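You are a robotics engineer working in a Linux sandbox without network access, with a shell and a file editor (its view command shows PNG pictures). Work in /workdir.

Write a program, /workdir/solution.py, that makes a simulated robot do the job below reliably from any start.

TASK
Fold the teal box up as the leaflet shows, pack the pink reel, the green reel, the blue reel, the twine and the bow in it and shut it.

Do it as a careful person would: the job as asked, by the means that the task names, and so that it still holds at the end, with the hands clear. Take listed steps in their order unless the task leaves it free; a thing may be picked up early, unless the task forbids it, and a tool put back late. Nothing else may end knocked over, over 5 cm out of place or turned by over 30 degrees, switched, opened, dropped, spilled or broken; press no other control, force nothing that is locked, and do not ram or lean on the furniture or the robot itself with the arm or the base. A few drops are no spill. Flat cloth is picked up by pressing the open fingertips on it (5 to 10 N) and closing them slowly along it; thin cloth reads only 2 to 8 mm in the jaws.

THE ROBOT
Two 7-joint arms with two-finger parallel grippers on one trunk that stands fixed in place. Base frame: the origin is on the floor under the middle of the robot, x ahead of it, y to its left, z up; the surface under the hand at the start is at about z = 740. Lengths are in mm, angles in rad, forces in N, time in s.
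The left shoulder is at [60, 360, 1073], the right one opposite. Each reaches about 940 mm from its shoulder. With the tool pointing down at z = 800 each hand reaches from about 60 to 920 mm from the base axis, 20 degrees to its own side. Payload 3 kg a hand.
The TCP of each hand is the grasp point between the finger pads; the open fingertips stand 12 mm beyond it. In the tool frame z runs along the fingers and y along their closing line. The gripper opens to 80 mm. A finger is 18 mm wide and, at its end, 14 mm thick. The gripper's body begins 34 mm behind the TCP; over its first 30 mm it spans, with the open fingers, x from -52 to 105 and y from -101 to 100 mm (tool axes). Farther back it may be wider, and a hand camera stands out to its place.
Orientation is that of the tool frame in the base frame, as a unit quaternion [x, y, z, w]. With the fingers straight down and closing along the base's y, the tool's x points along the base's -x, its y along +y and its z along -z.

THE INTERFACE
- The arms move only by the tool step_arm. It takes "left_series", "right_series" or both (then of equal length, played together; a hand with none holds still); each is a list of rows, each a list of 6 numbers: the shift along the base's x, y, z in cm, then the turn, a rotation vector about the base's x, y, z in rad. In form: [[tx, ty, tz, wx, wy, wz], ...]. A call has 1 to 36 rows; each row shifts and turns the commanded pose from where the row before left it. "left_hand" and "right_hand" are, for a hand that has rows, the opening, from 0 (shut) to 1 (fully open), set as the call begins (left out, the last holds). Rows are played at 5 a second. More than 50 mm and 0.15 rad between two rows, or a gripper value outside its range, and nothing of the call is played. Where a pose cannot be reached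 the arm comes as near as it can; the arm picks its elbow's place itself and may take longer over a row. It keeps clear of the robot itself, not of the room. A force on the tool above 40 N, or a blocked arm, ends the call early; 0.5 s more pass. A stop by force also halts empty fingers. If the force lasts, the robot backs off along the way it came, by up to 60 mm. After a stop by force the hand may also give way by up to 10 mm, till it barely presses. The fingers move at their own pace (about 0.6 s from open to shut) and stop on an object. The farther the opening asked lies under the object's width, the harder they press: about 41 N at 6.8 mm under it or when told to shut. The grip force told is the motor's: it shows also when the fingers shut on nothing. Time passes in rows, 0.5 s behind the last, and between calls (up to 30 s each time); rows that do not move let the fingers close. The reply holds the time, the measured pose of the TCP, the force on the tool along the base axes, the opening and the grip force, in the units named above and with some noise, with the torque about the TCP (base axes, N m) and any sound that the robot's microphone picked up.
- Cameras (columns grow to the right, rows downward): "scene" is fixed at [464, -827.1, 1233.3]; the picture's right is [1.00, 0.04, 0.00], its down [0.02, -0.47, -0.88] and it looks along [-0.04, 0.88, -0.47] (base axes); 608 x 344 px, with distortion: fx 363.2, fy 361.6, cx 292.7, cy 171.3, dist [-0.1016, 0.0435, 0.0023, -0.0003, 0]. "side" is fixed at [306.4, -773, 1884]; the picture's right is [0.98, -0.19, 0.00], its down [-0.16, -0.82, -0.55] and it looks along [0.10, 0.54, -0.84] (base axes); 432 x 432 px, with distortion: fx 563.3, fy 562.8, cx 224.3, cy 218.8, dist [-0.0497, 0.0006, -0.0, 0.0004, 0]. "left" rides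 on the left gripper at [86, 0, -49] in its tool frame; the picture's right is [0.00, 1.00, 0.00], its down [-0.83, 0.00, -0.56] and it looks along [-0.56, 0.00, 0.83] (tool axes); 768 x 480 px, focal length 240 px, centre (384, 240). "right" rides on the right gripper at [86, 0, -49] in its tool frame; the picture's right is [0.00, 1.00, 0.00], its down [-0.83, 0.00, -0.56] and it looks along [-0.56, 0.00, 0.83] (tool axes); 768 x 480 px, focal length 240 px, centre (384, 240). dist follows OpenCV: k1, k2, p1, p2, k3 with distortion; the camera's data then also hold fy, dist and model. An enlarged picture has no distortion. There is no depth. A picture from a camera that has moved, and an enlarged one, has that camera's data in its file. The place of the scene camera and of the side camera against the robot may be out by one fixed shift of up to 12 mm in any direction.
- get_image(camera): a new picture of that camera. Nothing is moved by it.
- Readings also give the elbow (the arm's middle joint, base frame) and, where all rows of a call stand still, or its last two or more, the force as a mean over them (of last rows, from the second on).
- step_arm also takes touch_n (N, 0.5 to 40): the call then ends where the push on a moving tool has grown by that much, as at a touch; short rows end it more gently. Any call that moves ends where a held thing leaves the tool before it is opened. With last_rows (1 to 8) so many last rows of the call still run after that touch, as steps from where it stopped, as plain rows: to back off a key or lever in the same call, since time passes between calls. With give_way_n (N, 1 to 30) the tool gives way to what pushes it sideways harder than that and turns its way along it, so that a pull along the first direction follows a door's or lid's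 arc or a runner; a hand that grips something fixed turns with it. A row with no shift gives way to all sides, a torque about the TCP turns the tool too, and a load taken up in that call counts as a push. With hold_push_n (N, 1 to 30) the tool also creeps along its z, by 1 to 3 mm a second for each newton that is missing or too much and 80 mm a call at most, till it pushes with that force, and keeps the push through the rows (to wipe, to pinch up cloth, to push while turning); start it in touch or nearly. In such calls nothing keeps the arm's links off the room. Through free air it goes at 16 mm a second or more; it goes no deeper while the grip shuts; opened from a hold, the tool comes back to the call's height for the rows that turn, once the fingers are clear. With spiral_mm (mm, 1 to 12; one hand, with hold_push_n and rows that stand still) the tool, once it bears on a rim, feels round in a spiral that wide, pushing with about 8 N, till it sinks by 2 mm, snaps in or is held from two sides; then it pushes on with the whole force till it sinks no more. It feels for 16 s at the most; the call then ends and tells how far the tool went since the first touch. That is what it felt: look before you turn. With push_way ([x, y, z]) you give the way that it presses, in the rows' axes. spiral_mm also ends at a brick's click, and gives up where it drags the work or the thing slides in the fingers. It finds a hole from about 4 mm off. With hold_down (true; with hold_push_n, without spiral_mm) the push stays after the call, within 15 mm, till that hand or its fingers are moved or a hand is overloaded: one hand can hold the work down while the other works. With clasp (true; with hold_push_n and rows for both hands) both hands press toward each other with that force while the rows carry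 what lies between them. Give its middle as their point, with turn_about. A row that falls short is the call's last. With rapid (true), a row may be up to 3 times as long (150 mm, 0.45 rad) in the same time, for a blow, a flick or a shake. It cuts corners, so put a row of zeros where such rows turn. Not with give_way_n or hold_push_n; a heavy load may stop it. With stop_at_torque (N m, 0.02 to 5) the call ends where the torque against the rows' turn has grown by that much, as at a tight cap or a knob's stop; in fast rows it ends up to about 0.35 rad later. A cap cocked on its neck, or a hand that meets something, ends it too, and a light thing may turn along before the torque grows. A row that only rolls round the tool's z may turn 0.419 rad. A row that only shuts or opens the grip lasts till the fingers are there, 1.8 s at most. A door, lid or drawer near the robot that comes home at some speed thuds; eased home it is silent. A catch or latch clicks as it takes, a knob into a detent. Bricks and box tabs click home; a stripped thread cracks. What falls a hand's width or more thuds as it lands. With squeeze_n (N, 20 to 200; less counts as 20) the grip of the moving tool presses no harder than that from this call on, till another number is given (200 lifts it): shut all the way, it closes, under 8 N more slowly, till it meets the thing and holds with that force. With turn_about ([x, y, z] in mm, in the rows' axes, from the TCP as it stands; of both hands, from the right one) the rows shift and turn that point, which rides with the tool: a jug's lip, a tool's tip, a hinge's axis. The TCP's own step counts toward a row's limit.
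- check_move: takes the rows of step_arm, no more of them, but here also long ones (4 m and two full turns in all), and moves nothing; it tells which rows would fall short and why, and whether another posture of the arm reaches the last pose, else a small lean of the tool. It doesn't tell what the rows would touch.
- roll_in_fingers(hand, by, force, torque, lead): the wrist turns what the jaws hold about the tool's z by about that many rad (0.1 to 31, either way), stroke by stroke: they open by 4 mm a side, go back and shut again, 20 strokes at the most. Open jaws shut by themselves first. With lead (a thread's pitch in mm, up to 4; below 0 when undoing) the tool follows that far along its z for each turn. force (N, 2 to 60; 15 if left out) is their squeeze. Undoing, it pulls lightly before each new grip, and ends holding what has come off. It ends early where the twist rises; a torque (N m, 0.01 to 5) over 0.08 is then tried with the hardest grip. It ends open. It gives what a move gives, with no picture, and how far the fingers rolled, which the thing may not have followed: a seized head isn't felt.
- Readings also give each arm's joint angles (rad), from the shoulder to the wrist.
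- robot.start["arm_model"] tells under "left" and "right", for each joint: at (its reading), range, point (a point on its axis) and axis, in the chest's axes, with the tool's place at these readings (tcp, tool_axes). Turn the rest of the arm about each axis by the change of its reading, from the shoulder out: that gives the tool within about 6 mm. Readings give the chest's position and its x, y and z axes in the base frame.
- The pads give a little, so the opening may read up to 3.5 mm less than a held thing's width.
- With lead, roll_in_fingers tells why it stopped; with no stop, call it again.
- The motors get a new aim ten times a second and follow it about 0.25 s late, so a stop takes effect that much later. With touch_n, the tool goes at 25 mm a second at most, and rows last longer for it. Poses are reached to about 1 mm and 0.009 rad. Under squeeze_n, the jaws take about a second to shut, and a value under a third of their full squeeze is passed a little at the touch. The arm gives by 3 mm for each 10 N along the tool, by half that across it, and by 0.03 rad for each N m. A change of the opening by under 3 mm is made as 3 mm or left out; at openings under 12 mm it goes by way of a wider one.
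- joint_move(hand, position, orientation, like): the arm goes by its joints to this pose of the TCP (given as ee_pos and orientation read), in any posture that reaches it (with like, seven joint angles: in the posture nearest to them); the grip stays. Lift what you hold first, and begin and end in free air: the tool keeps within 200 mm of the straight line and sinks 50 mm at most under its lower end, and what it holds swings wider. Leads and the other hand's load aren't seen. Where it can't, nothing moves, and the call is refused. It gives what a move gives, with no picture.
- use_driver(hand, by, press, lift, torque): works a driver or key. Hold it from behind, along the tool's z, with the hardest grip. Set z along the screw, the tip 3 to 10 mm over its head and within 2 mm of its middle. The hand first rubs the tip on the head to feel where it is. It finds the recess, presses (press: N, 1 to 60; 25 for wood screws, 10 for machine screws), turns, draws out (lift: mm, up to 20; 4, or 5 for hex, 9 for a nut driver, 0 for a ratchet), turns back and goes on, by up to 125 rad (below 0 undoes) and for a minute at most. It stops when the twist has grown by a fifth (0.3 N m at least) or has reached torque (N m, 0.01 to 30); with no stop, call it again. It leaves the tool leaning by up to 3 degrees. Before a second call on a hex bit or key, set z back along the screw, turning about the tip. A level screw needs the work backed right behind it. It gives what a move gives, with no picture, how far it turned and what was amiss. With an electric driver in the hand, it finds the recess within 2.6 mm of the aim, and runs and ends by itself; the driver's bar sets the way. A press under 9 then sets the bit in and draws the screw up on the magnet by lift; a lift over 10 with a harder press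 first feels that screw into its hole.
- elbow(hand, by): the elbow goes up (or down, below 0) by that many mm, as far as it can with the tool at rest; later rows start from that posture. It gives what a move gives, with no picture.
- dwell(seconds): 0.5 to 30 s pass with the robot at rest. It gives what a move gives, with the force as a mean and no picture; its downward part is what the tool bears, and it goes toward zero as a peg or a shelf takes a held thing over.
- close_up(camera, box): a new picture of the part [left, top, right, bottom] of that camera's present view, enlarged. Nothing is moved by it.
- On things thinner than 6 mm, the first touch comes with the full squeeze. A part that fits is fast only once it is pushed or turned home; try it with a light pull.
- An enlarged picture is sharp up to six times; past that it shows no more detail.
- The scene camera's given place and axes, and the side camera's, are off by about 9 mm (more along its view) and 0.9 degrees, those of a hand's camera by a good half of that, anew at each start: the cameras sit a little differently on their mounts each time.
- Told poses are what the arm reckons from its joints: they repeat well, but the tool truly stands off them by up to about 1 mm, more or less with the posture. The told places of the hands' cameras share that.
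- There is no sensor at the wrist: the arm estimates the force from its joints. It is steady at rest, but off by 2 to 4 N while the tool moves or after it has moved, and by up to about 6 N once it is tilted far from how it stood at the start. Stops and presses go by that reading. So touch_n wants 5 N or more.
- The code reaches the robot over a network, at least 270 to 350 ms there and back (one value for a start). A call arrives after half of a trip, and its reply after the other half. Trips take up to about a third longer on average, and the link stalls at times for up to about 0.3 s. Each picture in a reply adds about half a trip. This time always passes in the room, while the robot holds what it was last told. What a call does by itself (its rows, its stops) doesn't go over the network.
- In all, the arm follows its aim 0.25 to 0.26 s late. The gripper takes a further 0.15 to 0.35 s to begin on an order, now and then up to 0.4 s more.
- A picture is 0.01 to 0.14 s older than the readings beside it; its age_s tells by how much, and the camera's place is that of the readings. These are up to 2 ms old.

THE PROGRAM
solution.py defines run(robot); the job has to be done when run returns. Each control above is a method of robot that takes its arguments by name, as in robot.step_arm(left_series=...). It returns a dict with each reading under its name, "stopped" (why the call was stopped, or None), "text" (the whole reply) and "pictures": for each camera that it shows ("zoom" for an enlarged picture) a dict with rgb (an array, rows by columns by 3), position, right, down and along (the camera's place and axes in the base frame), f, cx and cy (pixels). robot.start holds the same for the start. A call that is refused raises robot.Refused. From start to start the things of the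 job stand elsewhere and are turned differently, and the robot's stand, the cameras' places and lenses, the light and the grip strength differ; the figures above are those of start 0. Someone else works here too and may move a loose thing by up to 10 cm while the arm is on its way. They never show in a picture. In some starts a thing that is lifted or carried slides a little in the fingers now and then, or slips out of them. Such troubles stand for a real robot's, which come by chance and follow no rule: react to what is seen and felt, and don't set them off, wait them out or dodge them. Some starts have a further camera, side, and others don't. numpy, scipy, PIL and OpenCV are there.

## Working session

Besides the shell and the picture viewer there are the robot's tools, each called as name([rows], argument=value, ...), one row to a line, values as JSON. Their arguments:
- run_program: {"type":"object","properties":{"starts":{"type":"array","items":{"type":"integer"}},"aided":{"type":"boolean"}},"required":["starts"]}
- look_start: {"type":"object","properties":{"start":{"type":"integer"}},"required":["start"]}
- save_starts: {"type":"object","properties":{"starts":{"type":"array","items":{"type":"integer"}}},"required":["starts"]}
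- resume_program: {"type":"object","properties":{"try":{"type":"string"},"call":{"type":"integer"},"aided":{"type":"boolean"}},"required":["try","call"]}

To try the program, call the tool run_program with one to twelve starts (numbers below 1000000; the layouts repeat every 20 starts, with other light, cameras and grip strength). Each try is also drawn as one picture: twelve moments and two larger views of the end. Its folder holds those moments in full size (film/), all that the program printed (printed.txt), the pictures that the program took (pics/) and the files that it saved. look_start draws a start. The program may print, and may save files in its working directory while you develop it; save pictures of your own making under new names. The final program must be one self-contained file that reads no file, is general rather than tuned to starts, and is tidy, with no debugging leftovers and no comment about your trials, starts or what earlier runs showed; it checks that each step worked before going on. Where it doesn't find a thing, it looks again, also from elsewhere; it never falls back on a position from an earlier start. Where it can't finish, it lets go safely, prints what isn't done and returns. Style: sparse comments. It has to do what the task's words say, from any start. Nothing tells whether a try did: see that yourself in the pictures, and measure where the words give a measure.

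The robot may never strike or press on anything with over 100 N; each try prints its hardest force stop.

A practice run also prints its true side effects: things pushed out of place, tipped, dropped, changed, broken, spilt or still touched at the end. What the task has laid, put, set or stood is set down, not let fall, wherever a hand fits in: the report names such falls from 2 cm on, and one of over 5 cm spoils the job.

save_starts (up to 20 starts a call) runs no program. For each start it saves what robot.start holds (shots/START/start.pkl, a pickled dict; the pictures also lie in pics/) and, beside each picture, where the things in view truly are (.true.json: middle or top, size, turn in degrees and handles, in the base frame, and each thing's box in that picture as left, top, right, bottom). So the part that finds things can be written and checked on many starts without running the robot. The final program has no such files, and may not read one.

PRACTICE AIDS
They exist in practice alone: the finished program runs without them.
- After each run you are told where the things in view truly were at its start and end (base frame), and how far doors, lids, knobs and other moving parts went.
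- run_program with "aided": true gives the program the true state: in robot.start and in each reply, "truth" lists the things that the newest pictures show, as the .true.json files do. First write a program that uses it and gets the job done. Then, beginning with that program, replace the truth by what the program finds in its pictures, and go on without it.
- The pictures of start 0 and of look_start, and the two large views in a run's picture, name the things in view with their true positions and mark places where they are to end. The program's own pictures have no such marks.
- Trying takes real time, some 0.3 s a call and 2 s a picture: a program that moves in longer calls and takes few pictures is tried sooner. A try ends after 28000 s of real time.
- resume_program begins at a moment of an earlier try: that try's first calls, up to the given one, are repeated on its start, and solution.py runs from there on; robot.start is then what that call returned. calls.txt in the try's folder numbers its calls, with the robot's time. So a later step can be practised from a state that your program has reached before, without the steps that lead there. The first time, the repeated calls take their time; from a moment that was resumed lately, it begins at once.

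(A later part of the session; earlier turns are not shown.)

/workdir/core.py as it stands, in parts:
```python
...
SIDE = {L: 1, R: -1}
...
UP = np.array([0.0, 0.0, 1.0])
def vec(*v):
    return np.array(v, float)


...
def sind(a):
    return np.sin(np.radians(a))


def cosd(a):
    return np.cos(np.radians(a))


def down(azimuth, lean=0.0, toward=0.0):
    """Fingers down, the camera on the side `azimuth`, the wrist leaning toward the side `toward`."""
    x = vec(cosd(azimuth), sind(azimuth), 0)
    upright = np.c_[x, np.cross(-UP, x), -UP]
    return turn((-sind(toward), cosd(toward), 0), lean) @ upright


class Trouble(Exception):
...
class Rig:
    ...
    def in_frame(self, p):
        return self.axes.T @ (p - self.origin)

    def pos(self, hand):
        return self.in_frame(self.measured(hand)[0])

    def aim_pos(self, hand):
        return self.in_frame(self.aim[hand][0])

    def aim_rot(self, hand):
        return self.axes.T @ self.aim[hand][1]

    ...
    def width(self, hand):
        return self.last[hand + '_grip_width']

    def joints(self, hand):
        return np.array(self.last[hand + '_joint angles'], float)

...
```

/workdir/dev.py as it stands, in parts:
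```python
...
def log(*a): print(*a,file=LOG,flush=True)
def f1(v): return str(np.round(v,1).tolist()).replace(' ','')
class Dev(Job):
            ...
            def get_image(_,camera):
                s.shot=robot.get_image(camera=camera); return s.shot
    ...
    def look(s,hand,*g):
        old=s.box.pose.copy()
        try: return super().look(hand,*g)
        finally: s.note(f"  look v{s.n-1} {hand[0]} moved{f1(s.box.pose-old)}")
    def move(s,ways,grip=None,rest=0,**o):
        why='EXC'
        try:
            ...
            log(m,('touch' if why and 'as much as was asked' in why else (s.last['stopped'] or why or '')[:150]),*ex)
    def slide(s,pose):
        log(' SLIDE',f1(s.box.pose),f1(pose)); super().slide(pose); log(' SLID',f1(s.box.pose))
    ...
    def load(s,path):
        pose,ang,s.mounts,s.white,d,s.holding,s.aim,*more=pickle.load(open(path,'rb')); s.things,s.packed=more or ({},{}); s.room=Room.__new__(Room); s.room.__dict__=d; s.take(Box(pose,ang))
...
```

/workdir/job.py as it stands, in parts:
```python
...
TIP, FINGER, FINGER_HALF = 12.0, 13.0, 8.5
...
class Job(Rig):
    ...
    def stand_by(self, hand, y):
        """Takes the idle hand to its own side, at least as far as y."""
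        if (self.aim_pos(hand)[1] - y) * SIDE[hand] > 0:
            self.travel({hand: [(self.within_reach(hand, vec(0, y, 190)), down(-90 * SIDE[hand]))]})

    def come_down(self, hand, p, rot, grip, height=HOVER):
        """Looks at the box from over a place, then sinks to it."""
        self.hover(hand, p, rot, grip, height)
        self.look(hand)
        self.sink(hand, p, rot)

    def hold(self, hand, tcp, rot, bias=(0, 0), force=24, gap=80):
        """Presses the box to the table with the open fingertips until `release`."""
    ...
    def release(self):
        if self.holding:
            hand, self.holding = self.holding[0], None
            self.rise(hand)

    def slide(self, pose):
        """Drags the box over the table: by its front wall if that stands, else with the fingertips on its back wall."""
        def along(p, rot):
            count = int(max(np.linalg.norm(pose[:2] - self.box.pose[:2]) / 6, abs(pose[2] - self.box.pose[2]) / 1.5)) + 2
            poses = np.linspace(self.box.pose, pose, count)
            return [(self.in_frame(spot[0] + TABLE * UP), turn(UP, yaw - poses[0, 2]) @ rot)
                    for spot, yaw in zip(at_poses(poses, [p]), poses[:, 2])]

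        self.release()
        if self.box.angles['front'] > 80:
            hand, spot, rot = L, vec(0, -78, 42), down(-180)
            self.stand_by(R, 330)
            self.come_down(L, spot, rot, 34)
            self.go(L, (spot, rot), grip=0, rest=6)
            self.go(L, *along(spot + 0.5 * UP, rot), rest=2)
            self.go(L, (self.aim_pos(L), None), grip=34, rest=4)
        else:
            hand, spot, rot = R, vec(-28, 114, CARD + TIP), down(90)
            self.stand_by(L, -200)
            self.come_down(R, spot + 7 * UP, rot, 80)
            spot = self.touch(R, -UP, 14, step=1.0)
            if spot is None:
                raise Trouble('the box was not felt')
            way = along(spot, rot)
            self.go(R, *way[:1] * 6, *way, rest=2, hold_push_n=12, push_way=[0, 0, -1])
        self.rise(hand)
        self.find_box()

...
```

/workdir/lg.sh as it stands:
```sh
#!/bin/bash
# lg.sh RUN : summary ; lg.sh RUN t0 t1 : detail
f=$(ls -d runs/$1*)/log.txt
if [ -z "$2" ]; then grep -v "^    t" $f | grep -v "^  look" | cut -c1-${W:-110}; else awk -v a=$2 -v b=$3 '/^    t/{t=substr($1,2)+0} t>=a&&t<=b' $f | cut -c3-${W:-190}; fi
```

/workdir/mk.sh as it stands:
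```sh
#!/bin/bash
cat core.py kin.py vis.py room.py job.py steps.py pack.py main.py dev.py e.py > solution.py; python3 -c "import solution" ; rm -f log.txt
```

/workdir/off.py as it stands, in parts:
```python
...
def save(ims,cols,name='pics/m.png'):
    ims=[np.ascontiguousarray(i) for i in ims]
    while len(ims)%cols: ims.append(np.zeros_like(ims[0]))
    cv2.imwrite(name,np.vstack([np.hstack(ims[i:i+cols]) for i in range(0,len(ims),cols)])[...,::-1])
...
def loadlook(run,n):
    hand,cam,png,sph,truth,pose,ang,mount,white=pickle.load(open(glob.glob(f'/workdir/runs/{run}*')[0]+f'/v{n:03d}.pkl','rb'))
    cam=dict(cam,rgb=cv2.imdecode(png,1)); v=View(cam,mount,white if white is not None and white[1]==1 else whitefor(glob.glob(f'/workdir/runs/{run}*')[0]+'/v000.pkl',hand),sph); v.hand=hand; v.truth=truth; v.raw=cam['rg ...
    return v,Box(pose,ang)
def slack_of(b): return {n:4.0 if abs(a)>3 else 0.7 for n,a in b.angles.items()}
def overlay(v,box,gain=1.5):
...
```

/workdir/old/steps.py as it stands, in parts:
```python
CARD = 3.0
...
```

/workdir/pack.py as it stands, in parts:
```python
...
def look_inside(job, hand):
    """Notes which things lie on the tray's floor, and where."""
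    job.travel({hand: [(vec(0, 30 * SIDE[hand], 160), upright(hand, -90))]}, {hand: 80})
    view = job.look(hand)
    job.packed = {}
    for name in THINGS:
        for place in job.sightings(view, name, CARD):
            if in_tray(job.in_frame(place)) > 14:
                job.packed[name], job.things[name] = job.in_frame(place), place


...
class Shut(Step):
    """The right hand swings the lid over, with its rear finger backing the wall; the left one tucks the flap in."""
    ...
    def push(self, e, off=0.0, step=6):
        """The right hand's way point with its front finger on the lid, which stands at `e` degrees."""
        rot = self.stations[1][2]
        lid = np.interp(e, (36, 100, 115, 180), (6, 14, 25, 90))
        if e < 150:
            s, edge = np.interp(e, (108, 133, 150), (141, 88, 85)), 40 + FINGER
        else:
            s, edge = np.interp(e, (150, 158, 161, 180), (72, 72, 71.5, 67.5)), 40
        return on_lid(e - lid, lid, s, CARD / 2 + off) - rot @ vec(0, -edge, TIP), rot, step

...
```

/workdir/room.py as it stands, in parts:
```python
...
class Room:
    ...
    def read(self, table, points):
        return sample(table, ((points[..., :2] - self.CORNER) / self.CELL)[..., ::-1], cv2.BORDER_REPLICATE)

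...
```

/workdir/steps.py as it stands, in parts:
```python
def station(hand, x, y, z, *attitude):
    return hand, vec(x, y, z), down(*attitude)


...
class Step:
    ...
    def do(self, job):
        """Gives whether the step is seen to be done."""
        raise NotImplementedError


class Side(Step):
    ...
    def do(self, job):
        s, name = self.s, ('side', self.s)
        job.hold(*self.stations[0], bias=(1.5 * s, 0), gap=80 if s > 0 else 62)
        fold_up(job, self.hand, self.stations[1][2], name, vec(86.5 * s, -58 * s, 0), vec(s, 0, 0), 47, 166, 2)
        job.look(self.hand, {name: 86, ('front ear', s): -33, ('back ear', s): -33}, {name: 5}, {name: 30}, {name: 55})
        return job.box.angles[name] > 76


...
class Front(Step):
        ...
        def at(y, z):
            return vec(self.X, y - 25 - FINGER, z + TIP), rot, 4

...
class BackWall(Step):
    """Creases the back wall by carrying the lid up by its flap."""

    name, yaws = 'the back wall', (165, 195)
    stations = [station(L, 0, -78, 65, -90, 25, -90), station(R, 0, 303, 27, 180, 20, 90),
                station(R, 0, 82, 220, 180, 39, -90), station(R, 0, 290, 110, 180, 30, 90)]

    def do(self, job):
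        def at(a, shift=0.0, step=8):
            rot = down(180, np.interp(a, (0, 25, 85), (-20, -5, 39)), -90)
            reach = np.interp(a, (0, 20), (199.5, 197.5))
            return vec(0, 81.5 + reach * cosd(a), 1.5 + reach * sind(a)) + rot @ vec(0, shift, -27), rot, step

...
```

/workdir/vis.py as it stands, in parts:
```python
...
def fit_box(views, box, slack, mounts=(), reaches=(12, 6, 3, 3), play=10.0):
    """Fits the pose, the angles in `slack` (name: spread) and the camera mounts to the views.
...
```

```bash
cd /workdir; cp runs/064_start44/state_16.pkl /tmp/; ./lg.sh 064_start44 64 76; echo; ./lg.sh 064_start44 494 501; echo; ./lg.sh 064_start44 864 877; echo;  W=260 ./lg.sh 064_start44 985 1036; echo; ./lg.sh 064_start44 1312 1352
```

```text
  t69 slide R[-78.3,95.9,15.1] e[-0.4,-0.2,-0.1] F[1.1,0.6,11.2] g80 
  t72 lift R[-77.4,95.6,125.5] e[0.5,-0.5,-4.5] F[-0.5,-1.8,0.2] g80 
  t76 look_over L[-370.4,-199.6,350.7] e[-0.4,0.4,0.7] F[-0.0,0.9,-0.1] g80 R[-370.7,200.8,350.0] e[-0.7,0.8,0.0] F[-2.6,-0.1,0.0] g80 
find v8 moved[-6.3,-4.4,15.6] err[-1.4,-0.1,-0.0]
LID [531.4,-195.3,163.0]

  t495 lift L[-24.9,-211.2,47.1] e[-0.0,-0.3,0.4] F[0.0,2.0,1.5] g0 r[39.3,93.6,15.2] e[-1.9,0.8,-0.4] F[-1.6,2.5,19.2] g80 
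  t498 lift L[-24.8,-211.5,130.2] e[0.1,-0.5,0.2] F[0.5,-0.1,-0.2] g0 r[39.3,93.6,15.2] e[-1.9,0.8,-0.4] F[-0.7,3.3,20.4] g80 
look v32 l moved[0.4,-1.0,-0.3] err[-0.2,0.4,-0.4] be+=-34/-33 s+=81/80 top=8/9 be-=-34/-35 s-=81/81
  t501 hover L[-23.3,-212.5,130.0] e[0.0,0.0,0.0] F[-1.0,0.8,0.5] g0 r[39.2,92.8,15.2] e[-1.9,0.8,-0.4] F[-0.5,2.7,19.8] g80 EXC
t501 the arms would run into each other @do/nudge_side/come_down

  t864 touch l[-1.5,144.5,17.0] e[-0.6,2.9,-0.2] F[4.7,-1.4,24.4] g70 R[140.6,247.3,12.2] e[0.0,0.0,0.0] F[0.4,0.2,2.1] g0 touch
  t866 grip_edge l[-1.5,144.5,17.0] e[-0.6,2.9,-0.2] F[4.3,-1.1,23.9] g70 R[138.9,248.2,13.9] e[-0.5,0.2,0.2] F[-0.5,-0.9,0.4] g0 
  t870 touch l[-2.0,144.4,17.1] e[-1.1,2.8,-0.1] F[3.3,1.3,25.1] g70 R[133.7,248.8,13.8] e[0.0,0.0,0.0] F[-0.8,0.3,0.3] g0 touch
  t873 fold_up l[-3.2,143.8,16.7] e[-2.4,2.2,-0.5] F[0.9,0.1,23.7] g70 R[131.3,249.2,12.8] e[1.5,0.5,-0.4] F[5.2,1.3,0.4] g0 
  t877 fold_up l[-6.6,143.3,17.3] e[-5.7,1.7,0.1] F[0.4,0.4,5.1] g70 R[121.1,248.8,35.1] e[0.0,0.0,0.0] F[-2.1,-0.4,-0.1] g0 stopped in row 17 (left hand): the force on the tool passed its
t877 a hand met more force than it should @do/fold_up/go

  t990 sink R[0.5,303.4,28.5] e[0.5,0.2,0.6] F[-1.7,0.5,1.4] g36 
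  t992 do R[-0.3,303.4,32.9] e[-0.3,0.2,1.0] F[-2.2,0.4,2.8] g2 
  t996 hover L[0.5,-78.1,130.9] e[0.5,-0.1,0.9] F[-0.1,1.1,1.4] g80 r[-0.2,303.4,33.0] e[-0.2,0.1,1.1] F[-1.6,0.7,3.7] g2 
look v58 l moved[3.7,-9.0,0.0] err[-0.6,-0.5,0.3] flap=69/50 top=83/81 inner=96/97 front=89/90 w+=94/94 w-=95/95 fe+=90/90 fe-=90/92
  t1000 sink L[0.4,-77.7,72.9] e[0.4,0.3,0.9] F[-0.8,1.2,0.2] g80 r[2.8,294.2,32.9] e[-0.2,0.2,1.0] F[-3.7,-0.7,3.7] g2 
  t1003 touch L[-0.1,-77.3,64.9] e[0.0,0.0,0.0] F[-0.5,0.2,1.2] g80 r[3.0,294.3,33.0] e[0.0,0.3,1.1] F[-1.6,0.1,1.4] g2 touch
  t1006 press L[-0.2,-77.2,64.8] e[-1.3,1.5,-0.1] F[-0.6,0.2,17.9] g80 r[3.0,294.3,33.2] e[0.0,0.3,1.3] F[-2.3,0.1,0.3] g2 
  t1020 do l[-1.0,-78.5,64.5] e[-2.1,0.2,-0.4] F[1.0,-1.5,17.3] g80 R[0.4,81.6,220.2] e[0.4,-0.1,1.0] F[3.4,1.1,-0.7] g2 
  t1025 do l[-0.4,-77.5,64.2] e[-1.5,1.2,-0.7] F[-1.4,1.5,16.9] g80 R[0.2,238.5,148.8] e[0.2,1.0,1.5] F[-0.1,2.0,1.8] g2 
  t1028 do l[-0.4,-77.5,64.2] e[-1.5,1.2,-0.7] F[-1.0,1.3,17.3] g80 R[0.0,237.4,149.3] e[0.0,-0.1,2.0] F[-1.6,-0.3,0.3] g40 
  t1030 do l[-0.4,-77.5,64.2] e[-1.5,1.2,-0.7] F[-1.4,-0.2,17.8] g80 R[-0.4,232.6,218.7] e[-0.4,-0.2,1.6] F[-0.5,0.3,-0.4] g40 
  t1032 lift L[1.0,-78.8,121.1] e[-0.1,-0.2,-8.9] F[0.6,1.8,0.5] g80 
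  t1035 hover L[0.2,-20.1,198.9] e[0.2,-0.1,-1.1] F[-0.4,1.3,1.0] g80 
look v59 l moved[0.8,-0.9,0.6] err[-0.3,0.4,-0.1] flap=50/50 top=83/81 lid=19/1 w+=94/95 w-=95/96 inner=96/97 front=89/89 fe-=90/92 fe+=90/90
EP 11 packing the pink reel t1036 [516.4,-137.3,185.9]

  t1313 sink L[0.0,-78.1,74.6] e[0.0,-0.1,-0.4] F[-1.3,3.7,2.5] g80 
  t1316 touch L[-0.7,-78.0,65.4] e[0.0,0.0,0.0] F[1.2,2.2,2.1] g80 touch
  t1320 press L[-0.7,-78.0,65.0] e[-1.2,1.4,-0.4] F[-1.6,4.3,17.8] g80 
  t1325 hover l[-0.7,-78.0,65.0] e[-1.2,1.4,-0.4] F[-1.5,4.2,17.8] g80 R[0.8,352.2,200.1] e[0.8,-0.7,0.1] F[-1.5,0.4,0.9] g80 
look v81 r moved[-2.3,-1.1,-0.7] err[1.8,0.4,-0.7] top=83/80 inner=96/97 front=89/90 fe-=90/92 fe+=90/90 s-=89/86 s+=89/89 flap=50/54 be-=93/94
  t1333 sink l[-2.1,-79.1,65.0] e[-1.1,1.2,-0.4] F[-1.3,4.1,18.0] g80 R[-0.1,353.1,56.6] e[-0.1,0.2,0.6] F[-2.6,0.0,0.7] g80 
  t1352 do l[-2.6,-79.3,65.5] e[-1.6,1.0,0.1] F[-0.3,-1.2,4.0] g80 R[-3.8,74.8,115.6] e[0.0,0.0,0.0] F[-2.5,-0.3,3.7] g80 stopped in row 9 (right hand): the force on the tool passed its li
t1352 a hand met more force than it should @do/go/move
```

```bash
cd /workdir; cat > t7.py <<'E'
exec(open('off.py').read())
ims=[]
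for n,g in ((59,{'back':32,'lid':4}),(59,{'back':22,'lid':19}),(62,{}),(63,{})):
    v,b=loadlook('064_start44',n); b.angles.update(g); f=fit_box([v],b,{**slack_of(b),**dict.fromkeys(g,10.)},reaches=(14,9,5,3)); ims.append(overlay(v,f.box)[:400]); print(f.box.pose-b.pose,f.good,f.bad,f.box.angles['back'],f.box.angles['lid'])
save(ims,2)
E
python3 t7.py; W=150 ./lg.sh 064_start44 1036 1094; grep -n " 97[01]\.\| 130[56]\." runs/064_start44/calls.txt
```

```text
[ 0.89 -0.9   0.57] 141 19 26.040887176653865 0.9876713182456602
[ 0.75 -0.91  0.59] 137 22 16.767477284916605 15.530203409539261
[0.02 0.11 0.03] 64 16 25.97011573884583 1.1017416746525552
[ 0.59  0.12 -0.08] 74 36 25.564690738339657 1.105080427211601
  t1040 stand_by R[-0.2,330.1,191.2] e[-0.2,0.1,1.2] F[-0.6,-0.3,0.7] g40 
  t1042 approach L[0.6,-20.7,198.9] e[0.0,0.3,-1.1] F[-0.6,0.6,0.8] g68 
  t1047 approach L[-162.9,-349.5,119.2] e[0.6,-0.2,-0.8] F[-0.3,0.6,1.6] g68 
  t1051 approach L[-162.9,-401.3,69.2] e[0.2,0.8,-0.8] F[-0.1,0.1,-0.4] g68 
  t1055 pick_up L[-163.8,-402.7,57.7] e[-0.5,0.1,-0.3] F[0.5,-0.3,-0.5] g68 
  t1057 touch L[-163.7,-402.8,30.5] e[-0.4,0.0,-0.5] F[-1.3,-0.5,1.0] g68 
  t1062 touch L[-163.6,-402.8,20.3] e[0.0,0.0,0.0] F[0.8,0.6,0.8] g68 touch
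  t1063 pick_up L[-162.6,-403.1,27.4] e[0.7,-0.3,-0.4] F[-1.3,0.1,-1.1] g68 
  t1067 pick_up L[-162.6,-403.1,27.3] e[0.7,-0.3,-0.5] F[-1.3,0.0,-1.0] g43 
  t1073 carry L[-0.2,1.6,79.0] e[-0.2,-0.4,-0.5] F[1.0,0.4,1.5] g43 
look v62 l moved[-0.1,0.1,0.0] err[-0.2,0.2,-0.1] top=83/81 inner=96/97 front=89/89 s-=89/88 s+=89/89 flap=50/50 be-=93/93 be+=92/93 fe-=90/92
  t1076 set_down L[-0.2,1.6,78.9] e[-0.2,-0.4,-0.6] F[0.9,0.4,1.5] g43 
  t1079 touch L[-0.4,1.7,33.6] e[-0.4,-0.3,-0.9] F[-1.2,1.8,-1.9] g43 
  t1084 touch L[-0.4,2.0,22.2] e[0.0,0.0,0.0] F[-0.9,1.1,0.7] g43 touch
  t1087 set_down L[-0.4,2.1,22.2] e[0.0,0.1,0.0] F[-0.9,1.2,0.6] g51 
  t1089 set_down L[-0.1,1.8,72.5] e[0.4,-0.2,0.3] F[0.7,0.8,-0.8] g51 
  t1091 lift L[0.0,1.9,130.7] e[0.5,-0.2,0.7] F[1.9,0.7,1.5] g51 
  t1093 look_inside L[-0.7,29.6,159.9] e[-0.7,-0.4,-0.1] F[-2.0,1.1,0.0] g80 
look v63 l moved[0.6,0.1,-0.1] err[-0.9,0.2,-0.2] flap=50/50 be-=93/93 top=83/81 be+=92/93 s-=89/87 s+=89/88 back=15/26 inner=96/97 front=89/89
EP 12 packing the green reel t1094 [516.9,-137.1,185.8]
392:392 971.0 s dwell
393:393 971.3 s get_image
538:538 1305.1 s step_arm
539:539 1306.4 s dwell
540:540 1306.7 s get_image
```

View /workdir/pics/m.png

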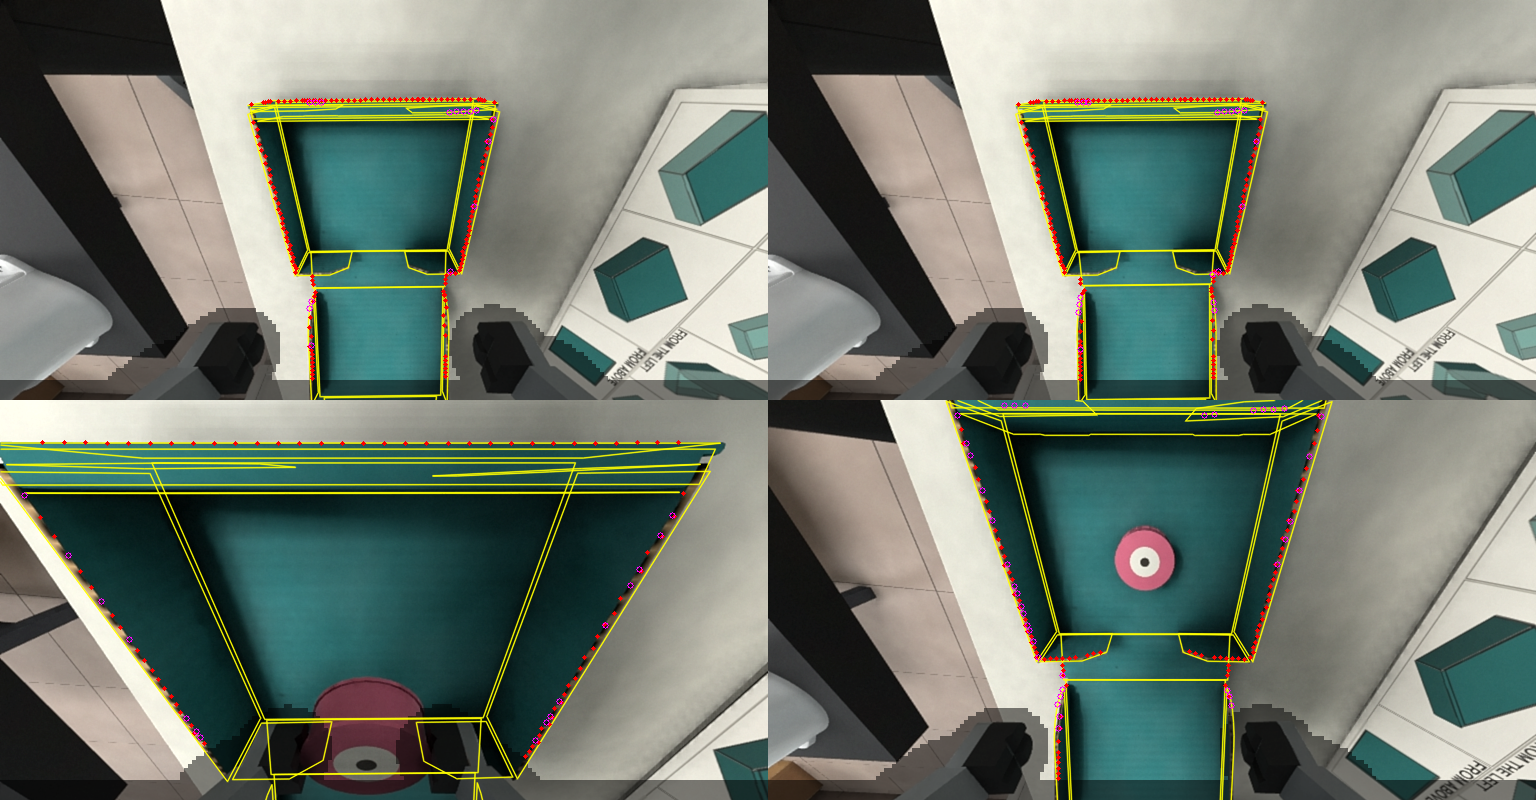

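```bash
cd /workdir
python3 - <<'E'
s=open('steps.py').read()
a=s.index("        def at(a, shift=0.0, step=8):")
s=s[:a]+'''        def at(a, depth, step=8):
            rot = down(180, np.interp(a, (0, 25, 85), (-20, -5, 39)), -90)
            reach = np.interp(a, (0, 20), (200.5, 198.5))
            return vec(0, 81.5 + reach * cosd(a), CARD / 2 + reach * sind(a)) - depth * rot[:, 2], rot, step

        job.release()
        job.stand_by(L, -150)
        _, pinch, rot = self.stations[1]
        job.come_down(R, pinch, rot, 36)
        try:
            job.go(R, (pinch + 4 * UP, rot, 1.5), grip=0, rest=4)
            if job.width(R) < 1:
                raise Trouble('the flap was not gripped')
            job.box.angles['flap'] += 18
            job.hold(*self.stations[0], force=18)
            depth = (vec(0, 282.5, CARD / 2) - job.pos(R)) @ rot[:, 2]
            job.go(R, at(4, depth, 3), *[at(a, depth) for a in range(7, 86, 3)], rest=1)
            job.go(R, *[at(a, depth, 14) for a in range(81, 36, -4)], rest=1)
        finally:
            job.box.angles['flap'] = 52
            job.go(R, (job.aim_pos(R), None), grip=40, rest=4)
        job.go(R, (job.aim_pos(R) - 70 * job.aim_rot(R)[:, 2], None, 10), (vec(0, 170, 240), down(180)), rest=1)
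        job.release()
        job.look(R, {'back': 32, 'lid': 5}, {'back': 17, 'lid': 17}, {'back': 2, 'lid': 2})
        return job.box.angles['back'] > 18
'''
s=s.replace("station(R, 0, 303, 27, 180, 20, 90),","station(R, 0, 296, 28, 180, 20, 90),")
open('steps.py','w').write(s)
s=open('pack.py').read()
s=s.replace("vec(0, 30 * SIDE[hand], 160)","vec(0, 12 * SIDE[hand], 160)")
s=s.replace("""        lid = np.interp(e, (36, 100, 115, 180), (6, 14, 25, 90))
        if e < 150:
            s, edge = np.interp(e, (108, 133, 150), (141, 88, 85)), 40 + FINGER
""","""        lid = np.interp(e, (36, 100, 110, 180), (6, 12, 20, 90))
        if e < 150:
            s, edge = np.interp(e, (36, 102, 111, 117, 150), (130, 145, 145, 84, 85)), 40 + FINGER
""")
open('pack.py','w').write(s)
s=open('job.py').read()
s=s.replace("*way[:1] * 6, *way, rest=2, hold_push_n=12","*way[:1] * 7, *way, rest=2, hold_push_n=24")
open('job.py','w').write(s)
s=open('dev.py').read()
s=s.replace("    def slide(s,pose):",'''    chunk=0
    def peek(s,cam='scene'):
        T=s.robot.get_image(camera=cam).get('truth') or []
        b=[t for t in T if t['name']=='teal box']
        log('    t%.0f peek'%s.last['time'],*[f"{t['name'][9:].replace(' ','')}={t['now']:.0f}" for t in T if t['name'][9:] in s.show and 'now' in t],*[f"box{f1(s.in_frame(np.array(t['centre'])))} tilt{t.get('tilt')}" for t in b])
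    show=('back wall','lid','lid flap')
    def go(s,hand,*way,grip=None,**o):
        if not s.chunk or len(way)<4: return super().go(hand,*way,grip=grip,**o)
        for i in range(0,len(way),s.chunk):
            why=super().go(hand,*way[i:i+s.chunk],grip=grip,**o); s.peek()
        return why
    def slide(s,pose):''')
s=s.replace("        finally:\n            ex=","        finally:\n            if why=='EXC': pickle.dump((ways,s.aim,s.origin,s.axes,{h:s.joints(h) for h in (L,R)},s.robot.start['arm_model'],s.robot.start['chest position']),open(f\"exc_{s.last['time']:.0f}.pkl\",'wb'))\n            ex=")
open('dev.py','w').write(s)
E
cat > e.py <<'E'
def main(g):
    g.load('/workdir/runs/064_start44/state_10.pkl'); g.chunk=7
    log(BackWall().do(g)); g.save('b'); g.chunk=4
    log(Shut().do(g))
E
./mk.sh
```

```text
(no output)
```

resume_program(try="064_start44", call=393, aided=true)

```text
start 44: the program ran to its end; ended at 1145 s after 96 calls; force stops 1, the hardest at 40 N; side effects: none; picture: runs/065_start44/film.png
truly, at the start (base frame, mm): teal box middle [536.0, -190.0, 741.0], turned 147.0 degrees; pink reel middle [636.0, 279.0, 757.0], turned 153.0 degrees; teal box inside top [535.0, -191.0, 743.0], turned 147.0 degrees; green reel middle [689.0, 205.0, 757.0], turned 153.0 degrees; blue reel middle [598.0, 204.0, 757.0], turned 153.0 degrees; twine middle [651.0, 130.0, 757.0], turned 153.0 degrees; bow middle [560.0, 129.0, 757.0], turned 153.0 degrees; gift wrap work board middle [634.0, 186.0, 744.0], turned 153.0 degrees; teal box left side middle [629.0, -249.0, 741.0], turned to 0.0 degrees (shut 90.0, open 0.0); teal box left back ear middle [572.0, -337.0, 741.0], turned to 0.0 degrees (shut 90.0, open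 0.0); teal box left front ear middle [687.0, -159.0, 741.0], turned to -0.0 degrees (shut 90.0, open 0.0); box leaflet middle [887.0, -214.0, 873.0], turned -81.0 degrees; teal box back wall middle [480.0, -279.0, 741.0], turned to -0.0 degrees (shut 90.0, open 0.0); teal box front wall middle [593.0, -101.0, 741.0], turned to -0.0 degrees (shut 90.0, open 0.0); teal box wall top middle [608.0, -79.0, 741.0], turned to -0.0 degrees (shut 90.0, open 0.0); yellow t-shirt middle [602.0, 509.0, 770.0], its own corners (two of the hem, then the upper outer ends) [[571.0, 496.0, 751.0], [596.0, 492.0, 741.0], [661.0, 424.0, 741.0], [578.0, 609.0, 742.0]], the middle of its top edge [647.0, 526.0, 742.0], 22% lying open
truly, at the end (base frame, mm): teal box middle [513.0, -131.0, 741.0], turned -174.0 degrees; pink reel middle [636.0, 279.0, 757.0], turned 153.0 degrees; teal box inside top [513.0, -133.0, 743.0], turned -174.0 degrees; green reel middle [689.0, 205.0, 757.0], turned 153.0 degrees; blue reel middle [598.0, 204.0, 757.0], turned 153.0 degrees; twine middle [651.0, 130.0, 757.0], turned 153.0 degrees; bow middle [560.0, 129.0, 757.0], turned 153.0 degrees; teal box wall top middle [504.0, -53.0, 789.0], turned to 83.2 degrees (shut 90.0, open 0.0); teal box front wall middle [504.0, -50.0, 765.0], turned to 89.4 degrees (shut 90.0, open 0.0); teal box inner wall middle [505.0, -57.0, 766.0], turned to 95.9 degrees (shut 90.0, open 0.0); teal box lid flap middle [505.0, -61.0, 765.0], turned to 85.6 degrees (shut 90.0, open 0.0); teal box left front ear middle [562.0, -47.0, 765.0], turned to 89.6 degrees (shut 90.0, open 0.0); teal box right front ear middle [447.0, -59.0, 765.0], turned to 89.6 degrees (shut 90.0, open 0.0); teal box lid middle [513.0, -138.0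, 786.0], turned to 94.1 degrees (shut 90.0, open 0.0); teal box back wall middle [521.0, -213.0, 765.0], turned to 87.4 degrees (shut 90.0, open 0.0); teal box left lid wing middle [593.0, -127.0, 768.0], turned to 94.2 degrees (shut 90.0, open 0.0)
truly, parts that move: teal box left side turns from 90 (shut) to 0 (open) degrees: 0 at the start, 0 to 154.5 on the way, 88.9 at the end; teal box left back ear turns from 90 (shut) to 0 (open) degrees: 0 at the start, -54.2 to 172 on the way, 89.6 at the end; teal box left front ear turns from 90 (shut) to 0 (open) degrees: -0 at the start, -54.2 to 172 on the way, 89.6 at the end; teal box back wall turns from 90 (shut) to 0 (open) degrees: -0 at the start, -0.4 to 90.6 on the way, 87.4 at the end; teal box front wall turns from 90 (shut) to 0 (open) degrees: -0 at the start, -0 to 90.8 on the way, 89.4 at the end; teal box wall top turns from 90 (shut) to 0 (open) degrees: -0 at the start, -0 to 98.4 on the way, 83.2 at the end; teal box right back ear turns from 90 (shut) to 0 (open) degrees: 0 at the start, -68.4 to 170.4 on the way, 89.6 at the end; teal box right side turns from 90 (shut) to 0 (open) degrees: 0 at the start, 0 to 158.5 on the way, 88.9 at the end
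DONE t1144
```

```bash
cd /workdir; W=170 ./lg.sh 065 0 9999 | grep -v "hover\|sink\|touch" | sed 's/l\[.*g[0-9]* R/R/'
```

```text
  t974 go L[4.2,145.5,113.9] e[-0.5,-0.3,-16.1] F[-1.3,1.8,0.1] g70 
  t976 stand_by L[-0.1,-150.0,189.9] e[-0.1,0.0,-0.1] F[-0.3,1.1,-0.2] g70 
look v0 r moved[-3.7,-0.4,-0.4] err[0.5,-0.2,-0.5] flap=50/49 top=83/81 w-=95/95 w+=94/95 front=89/92 inner=96/97 fe-=90/92 fe+=90/90
  t992 go R[-0.8,296.2,32.9] e[-0.8,0.2,0.9] F[-0.7,0.7,3.4] g2 
look v1 l moved[0.9,-2.2,0.2] err[-1.4,0.3,-0.3] flap=69/68 top=83/81 inner=96/97 front=89/90 w+=94/94 w-=95/95 fe-=90/92 fe+=90/90
  t1006 go L[-0.6,-78.5,64.4] e[-1.2,1.9,-0.3] F[1.0,0.8,19.8] g80 r[1.3,293.9,33.2] e[-0.5,0.2,1.2] F[-2.4,0.2,0.4] g2 
  t1010 go R[-0.7,269.9,110.2] e[-0.7,0.3,0.9] F[-1.6,3.5,1.2] g2 
  t1010 peek lidflap=58 lid=13 box[0.4,-0.2,2.0] tilt0
  t1014 go R[-0.4,222.2,170.9] e[-0.4,0.3,0.7] F[-0.6,1.5,0.4] g2 
  t1014 peek lidflap=52 lid=15 box[0.4,-0.2,2.0] tilt0
  t1019 go R[-0.8,155.4,212.2] e[-0.8,0.4,1.4] F[-0.4,1.0,2.0] g2 
  t1019 peek lidflap=46 lid=13 box[0.5,0.8,2.0] tilt0
  t1023 go R[-0.5,77.9,226.6] e[-0.5,0.3,1.2] F[1.4,1.3,0.3] g2 
  t1023 peek lidflap=41 lid=11 box[0.5,0.8,2.0] tilt0
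  t1027 go R[-0.8,179.8,201.6] e[-0.8,0.9,1.7] F[-1.0,1.9,3.1] g2 
  t1027 peek lidflap=50 lid=6 box[0.5,0.8,1.0] tilt0
  t1031 go R[-0.7,238.9,156.7] e[-0.7,1.1,2.1] F[-1.8,3.3,2.7] g2 
  t1031 peek lidflap=56 lid=2 box[0.5,0.8,1.0] tilt0
  t1034 go R[-0.6,238.7,156.7] e[-0.6,0.9,2.1] F[-2.1,0.0,-0.2] g40 
  t1037 go R[0.0,169.6,241.5] e[0.0,-0.4,1.5] F[-1.4,0.0,0.5] g40 
  t1039 go L[0.5,-79.8,120.7] e[-0.2,0.6,-9.3] F[1.4,0.9,-0.9] g80 
look v2 r moved[-1.4,-1.7,0.5] err[1.1,0.7,0.2] top=83/81 inner=96/97 front=89/90 fe-=90/92 fe+=90/90 s-=89/86 s+=89/88 flap=50/51
ue
look v3 l moved[1.5,0.9,-0.1] err[-0.5,-0.0,0.1] top=83/81 inner=96/97 front=89/90 fe+=90/90 fe-=90/92 flap=50/51 s+=89/87 s-=89/85
  t1054 go L[0.0,-77.3,65.4] e[-1.3,1.3,-0.4] F[-1.0,2.3,18.4] g80 
look v4 r moved[-0.4,-1.0,0.1] err[0.0,0.9,0.2] top=83/81 inner=96/97 front=89/90 fe-=90/92 fe+=90/90 flap=50/51 s-=89/86 s+=89/87 be-=93/93
  t1070 go R[-0.0,286.0,76.4] e[-0.0,0.5,-0.1] F[-3.0,0.8,2.2] g80 
  t1070 peek lidflap=83 lid=2 box[-0.0,-0.9,1.0] tilt0
  t1073 go R[-0.1,265.0,107.5] e[-0.1,-0.1,0.5] F[-1.7,1.1,1.1] g80 
  t1073 peek lidflap=61 lid=3 box[-0.0,-0.9,2.0] tilt0
  t1076 go R[-0.3,238.6,133.4] e[-0.3,-0.5,0.0] F[-1.7,1.3,0.2] g80 
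  t1076 peek lidflap=51 lid=4 box[-0.0,-0.9,2.0] tilt0
  t1080 go R[-0.4,207.7,154.2] e[-0.4,-0.1,-0.0] F[-1.9,0.4,-0.2] g80 
  t1080 peek lidflap=51 lid=5 box[-0.0,-0.9,2.0] tilt0
  t1083 go R[0.2,172.4,168.1] e[0.2,-0.1,-0.3] F[-2.0,1.0,0.7] g80 
  t1083 peek lid=7 lidflap=51 box[-0.0,-0.9,3.0] tilt1
  t1086 go R[0.4,134.1,174.8] e[0.4,-0.2,-0.3] F[-2.2,1.1,-0.1] g80 
  t1086 peek lid=8 lidflap=51 box[-0.0,-0.9,3.0] tilt1
  t1089 go R[0.0,97.7,173.9] e[0.0,-0.4,0.7] F[-2.8,2.0,-0.3] g80 
  t1089 peek lid=12 lidflap=51 box[-0.0,-0.9,4.0] tilt2
  t1093 go R[-0.4,96.5,109.6] e[-0.4,-0.1,1.3] F[-2.8,1.7,2.7] g80 
  t1093 peek lid=26 backwall=91 box[-0.0,-0.9,1.0] tilt0
  t1096 go R[-0.6,81.6,100.4] e[-0.6,0.1,1.1] F[-4.3,1.8,1.3] g80 
  t1096 peek lid=38 backwall=91 box[-0.0,-0.9,2.0] tilt0
  t1097 go R[-0.6,78.1,97.0] e[-0.6,0.1,0.4] F[-1.8,1.7,1.9] g80 
  t1097 peek lid=41 backwall=91 box[-0.0,-0.9,2.0] tilt0
  t1100 go L[0.5,-140.4,87.4] e[0.5,-0.4,-7.6] F[-0.6,-0.1,0.5] g30 r[-1.0,77.9,97.1] e[-1.0,-0.1,0.5] F[-2.3,0.7,2.2] g80 
  t1102 go R[-1.2,68.5,87.4] e[-1.2,0.6,0.9] F[-3.3,0.6,2.5] g80 
  t1102 peek lid=47 backwall=91 box[0.3,-7.0,1.0] tilt0
  t1104 go R[-0.6,60.6,78.0] e[-0.6,-0.2,1.0] F[-2.8,0.2,3.2] g80 
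  t1104 peek backwall=91 lid=55 lidflap=51 box[1.1,-9.1,1.0] tilt0
  t1107 go R[-0.8,56.2,68.5] e[-0.8,0.1,0.6] F[-1.4,0.2,4.0] g80 
  t1107 peek backwall=91 lid=63 lidflap=51 box[0.9,-11.1,1.0] tilt0
  t1108 go R[-1.1,55.5,66.0] e[-1.1,0.3,0.5] F[-0.6,0.5,3.7] g80 
  t1108 peek backwall=91 lidflap=51 lid=65 box[-0.1,-11.0,1.0] tilt0
  t1110 go L[-0.9,-110.5,103.7] e[-0.9,-1.0,-0.3] F[-1.3,-4.9,0.9] g30 r[-1.2,56.5,68.1] e[-1.2,1.3,2.6] F[-0.3,4.6,8.7] g80 
  t1114 go L[-1.1,-99.0,86.4] e[-1.1,-0.3,-0.6] F[-1.4,-2.0,0.5] g30 r[-1.3,55.7,67.1] e[-1.3,0.5,1.6] F[-1.7,2.1,4.8] g80 
  t1114 peek lidflap=86 backwall=91 lid=63 box[0.9,-11.1,1.0] tilt0
  t1117 go L[-1.2,-91.4,79.8] e[-1.2,0.1,-0.3] F[-0.3,-0.1,-0.4] g30 r[-0.8,55.8,66.3] e[-0.8,0.5,0.8] F[-1.2,2.0,3.7] g80 
  t1117 peek lidflap=98 backwall=90 lid=65 box[1.0,-10.1,1.0] tilt0
  t1120 go L[-0.4,-83.2,75.1] e[-0.4,-0.5,-0.5] F[-1.0,-1.6,0.1] g30 r[-0.6,55.6,66.2] e[-0.6,0.3,0.7] F[-0.6,1.8,3.4] g80 
  t1120 peek lidflap=108 backwall=90 lid=66 box[1.2,-8.1,1.0] tilt0
  t1122 go L[-0.8,-75.2,74.0] e[-0.8,0.1,-0.2] F[-0.4,-0.2,0.1] g30 r[-0.7,55.7,66.3] e[-0.7,0.4,0.8] F[-1.3,2.0,3.8] g80 
  t1122 peek lidflap=117 backwall=89 lid=67 box[1.3,-7.1,1.0] tilt0
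  t1126 main L[-1.1,-77.9,64.8] e[-1.1,0.4,0.3] F[-1.0,0.2,1.2] g30 R[-1.1,54.3,56.2] e[-1.1,0.5,1.2] F[-2.6,2.1,4.5] g80 
  t1128 go L[-0.5,-129.3,94.9] e[-0.5,0.7,-0.1] F[-0.7,1.2,0.7] g30 r[-1.1,53.7,55.3] e[-1.1,-0.1,0.3] F[-2.4,0.3,1.2] g80 
  t1131 go R[-0.6,53.9,45.5] e[-0.6,0.3,0.5] F[-1.8,-0.1,2.7] g80 
  t1131 peek backwall=87 lid=89 lidflap=90 box[0.5,-5.0,1.0] tilt0
  t1134 go R[-0.7,54.3,39.1] e[-0.7,-0.4,1.3] F[-1.7,0.1,4.1] g80 
  t1134 peek backwall=88 lid=94 lidflap=86 box[0.8,-3.0,1.0] tilt0
  t1138 go R[-0.3,60.4,63.4] e[-0.3,-0.3,0.6] F[-2.8,0.6,0.6] g80 
  t1141 go R[-0.3,60.8,190.4] e[-0.3,0.1,0.4] F[-2.5,-0.6,0.0] g80 
  t1143 do L[-0.8,-109.5,130.1] e[-0.8,0.5,0.1] F[-1.5,0.7,1.0] g80 
look v5 l moved[0.4,1.2,-0.2] err[-0.5,-0.2,-0.0] top=83/81 front=89/90 inner=96/97 flap=86/86 fe-=90/92 fe+=90/90 lid=94/94 back=87/88 w-=94/91
ue
```

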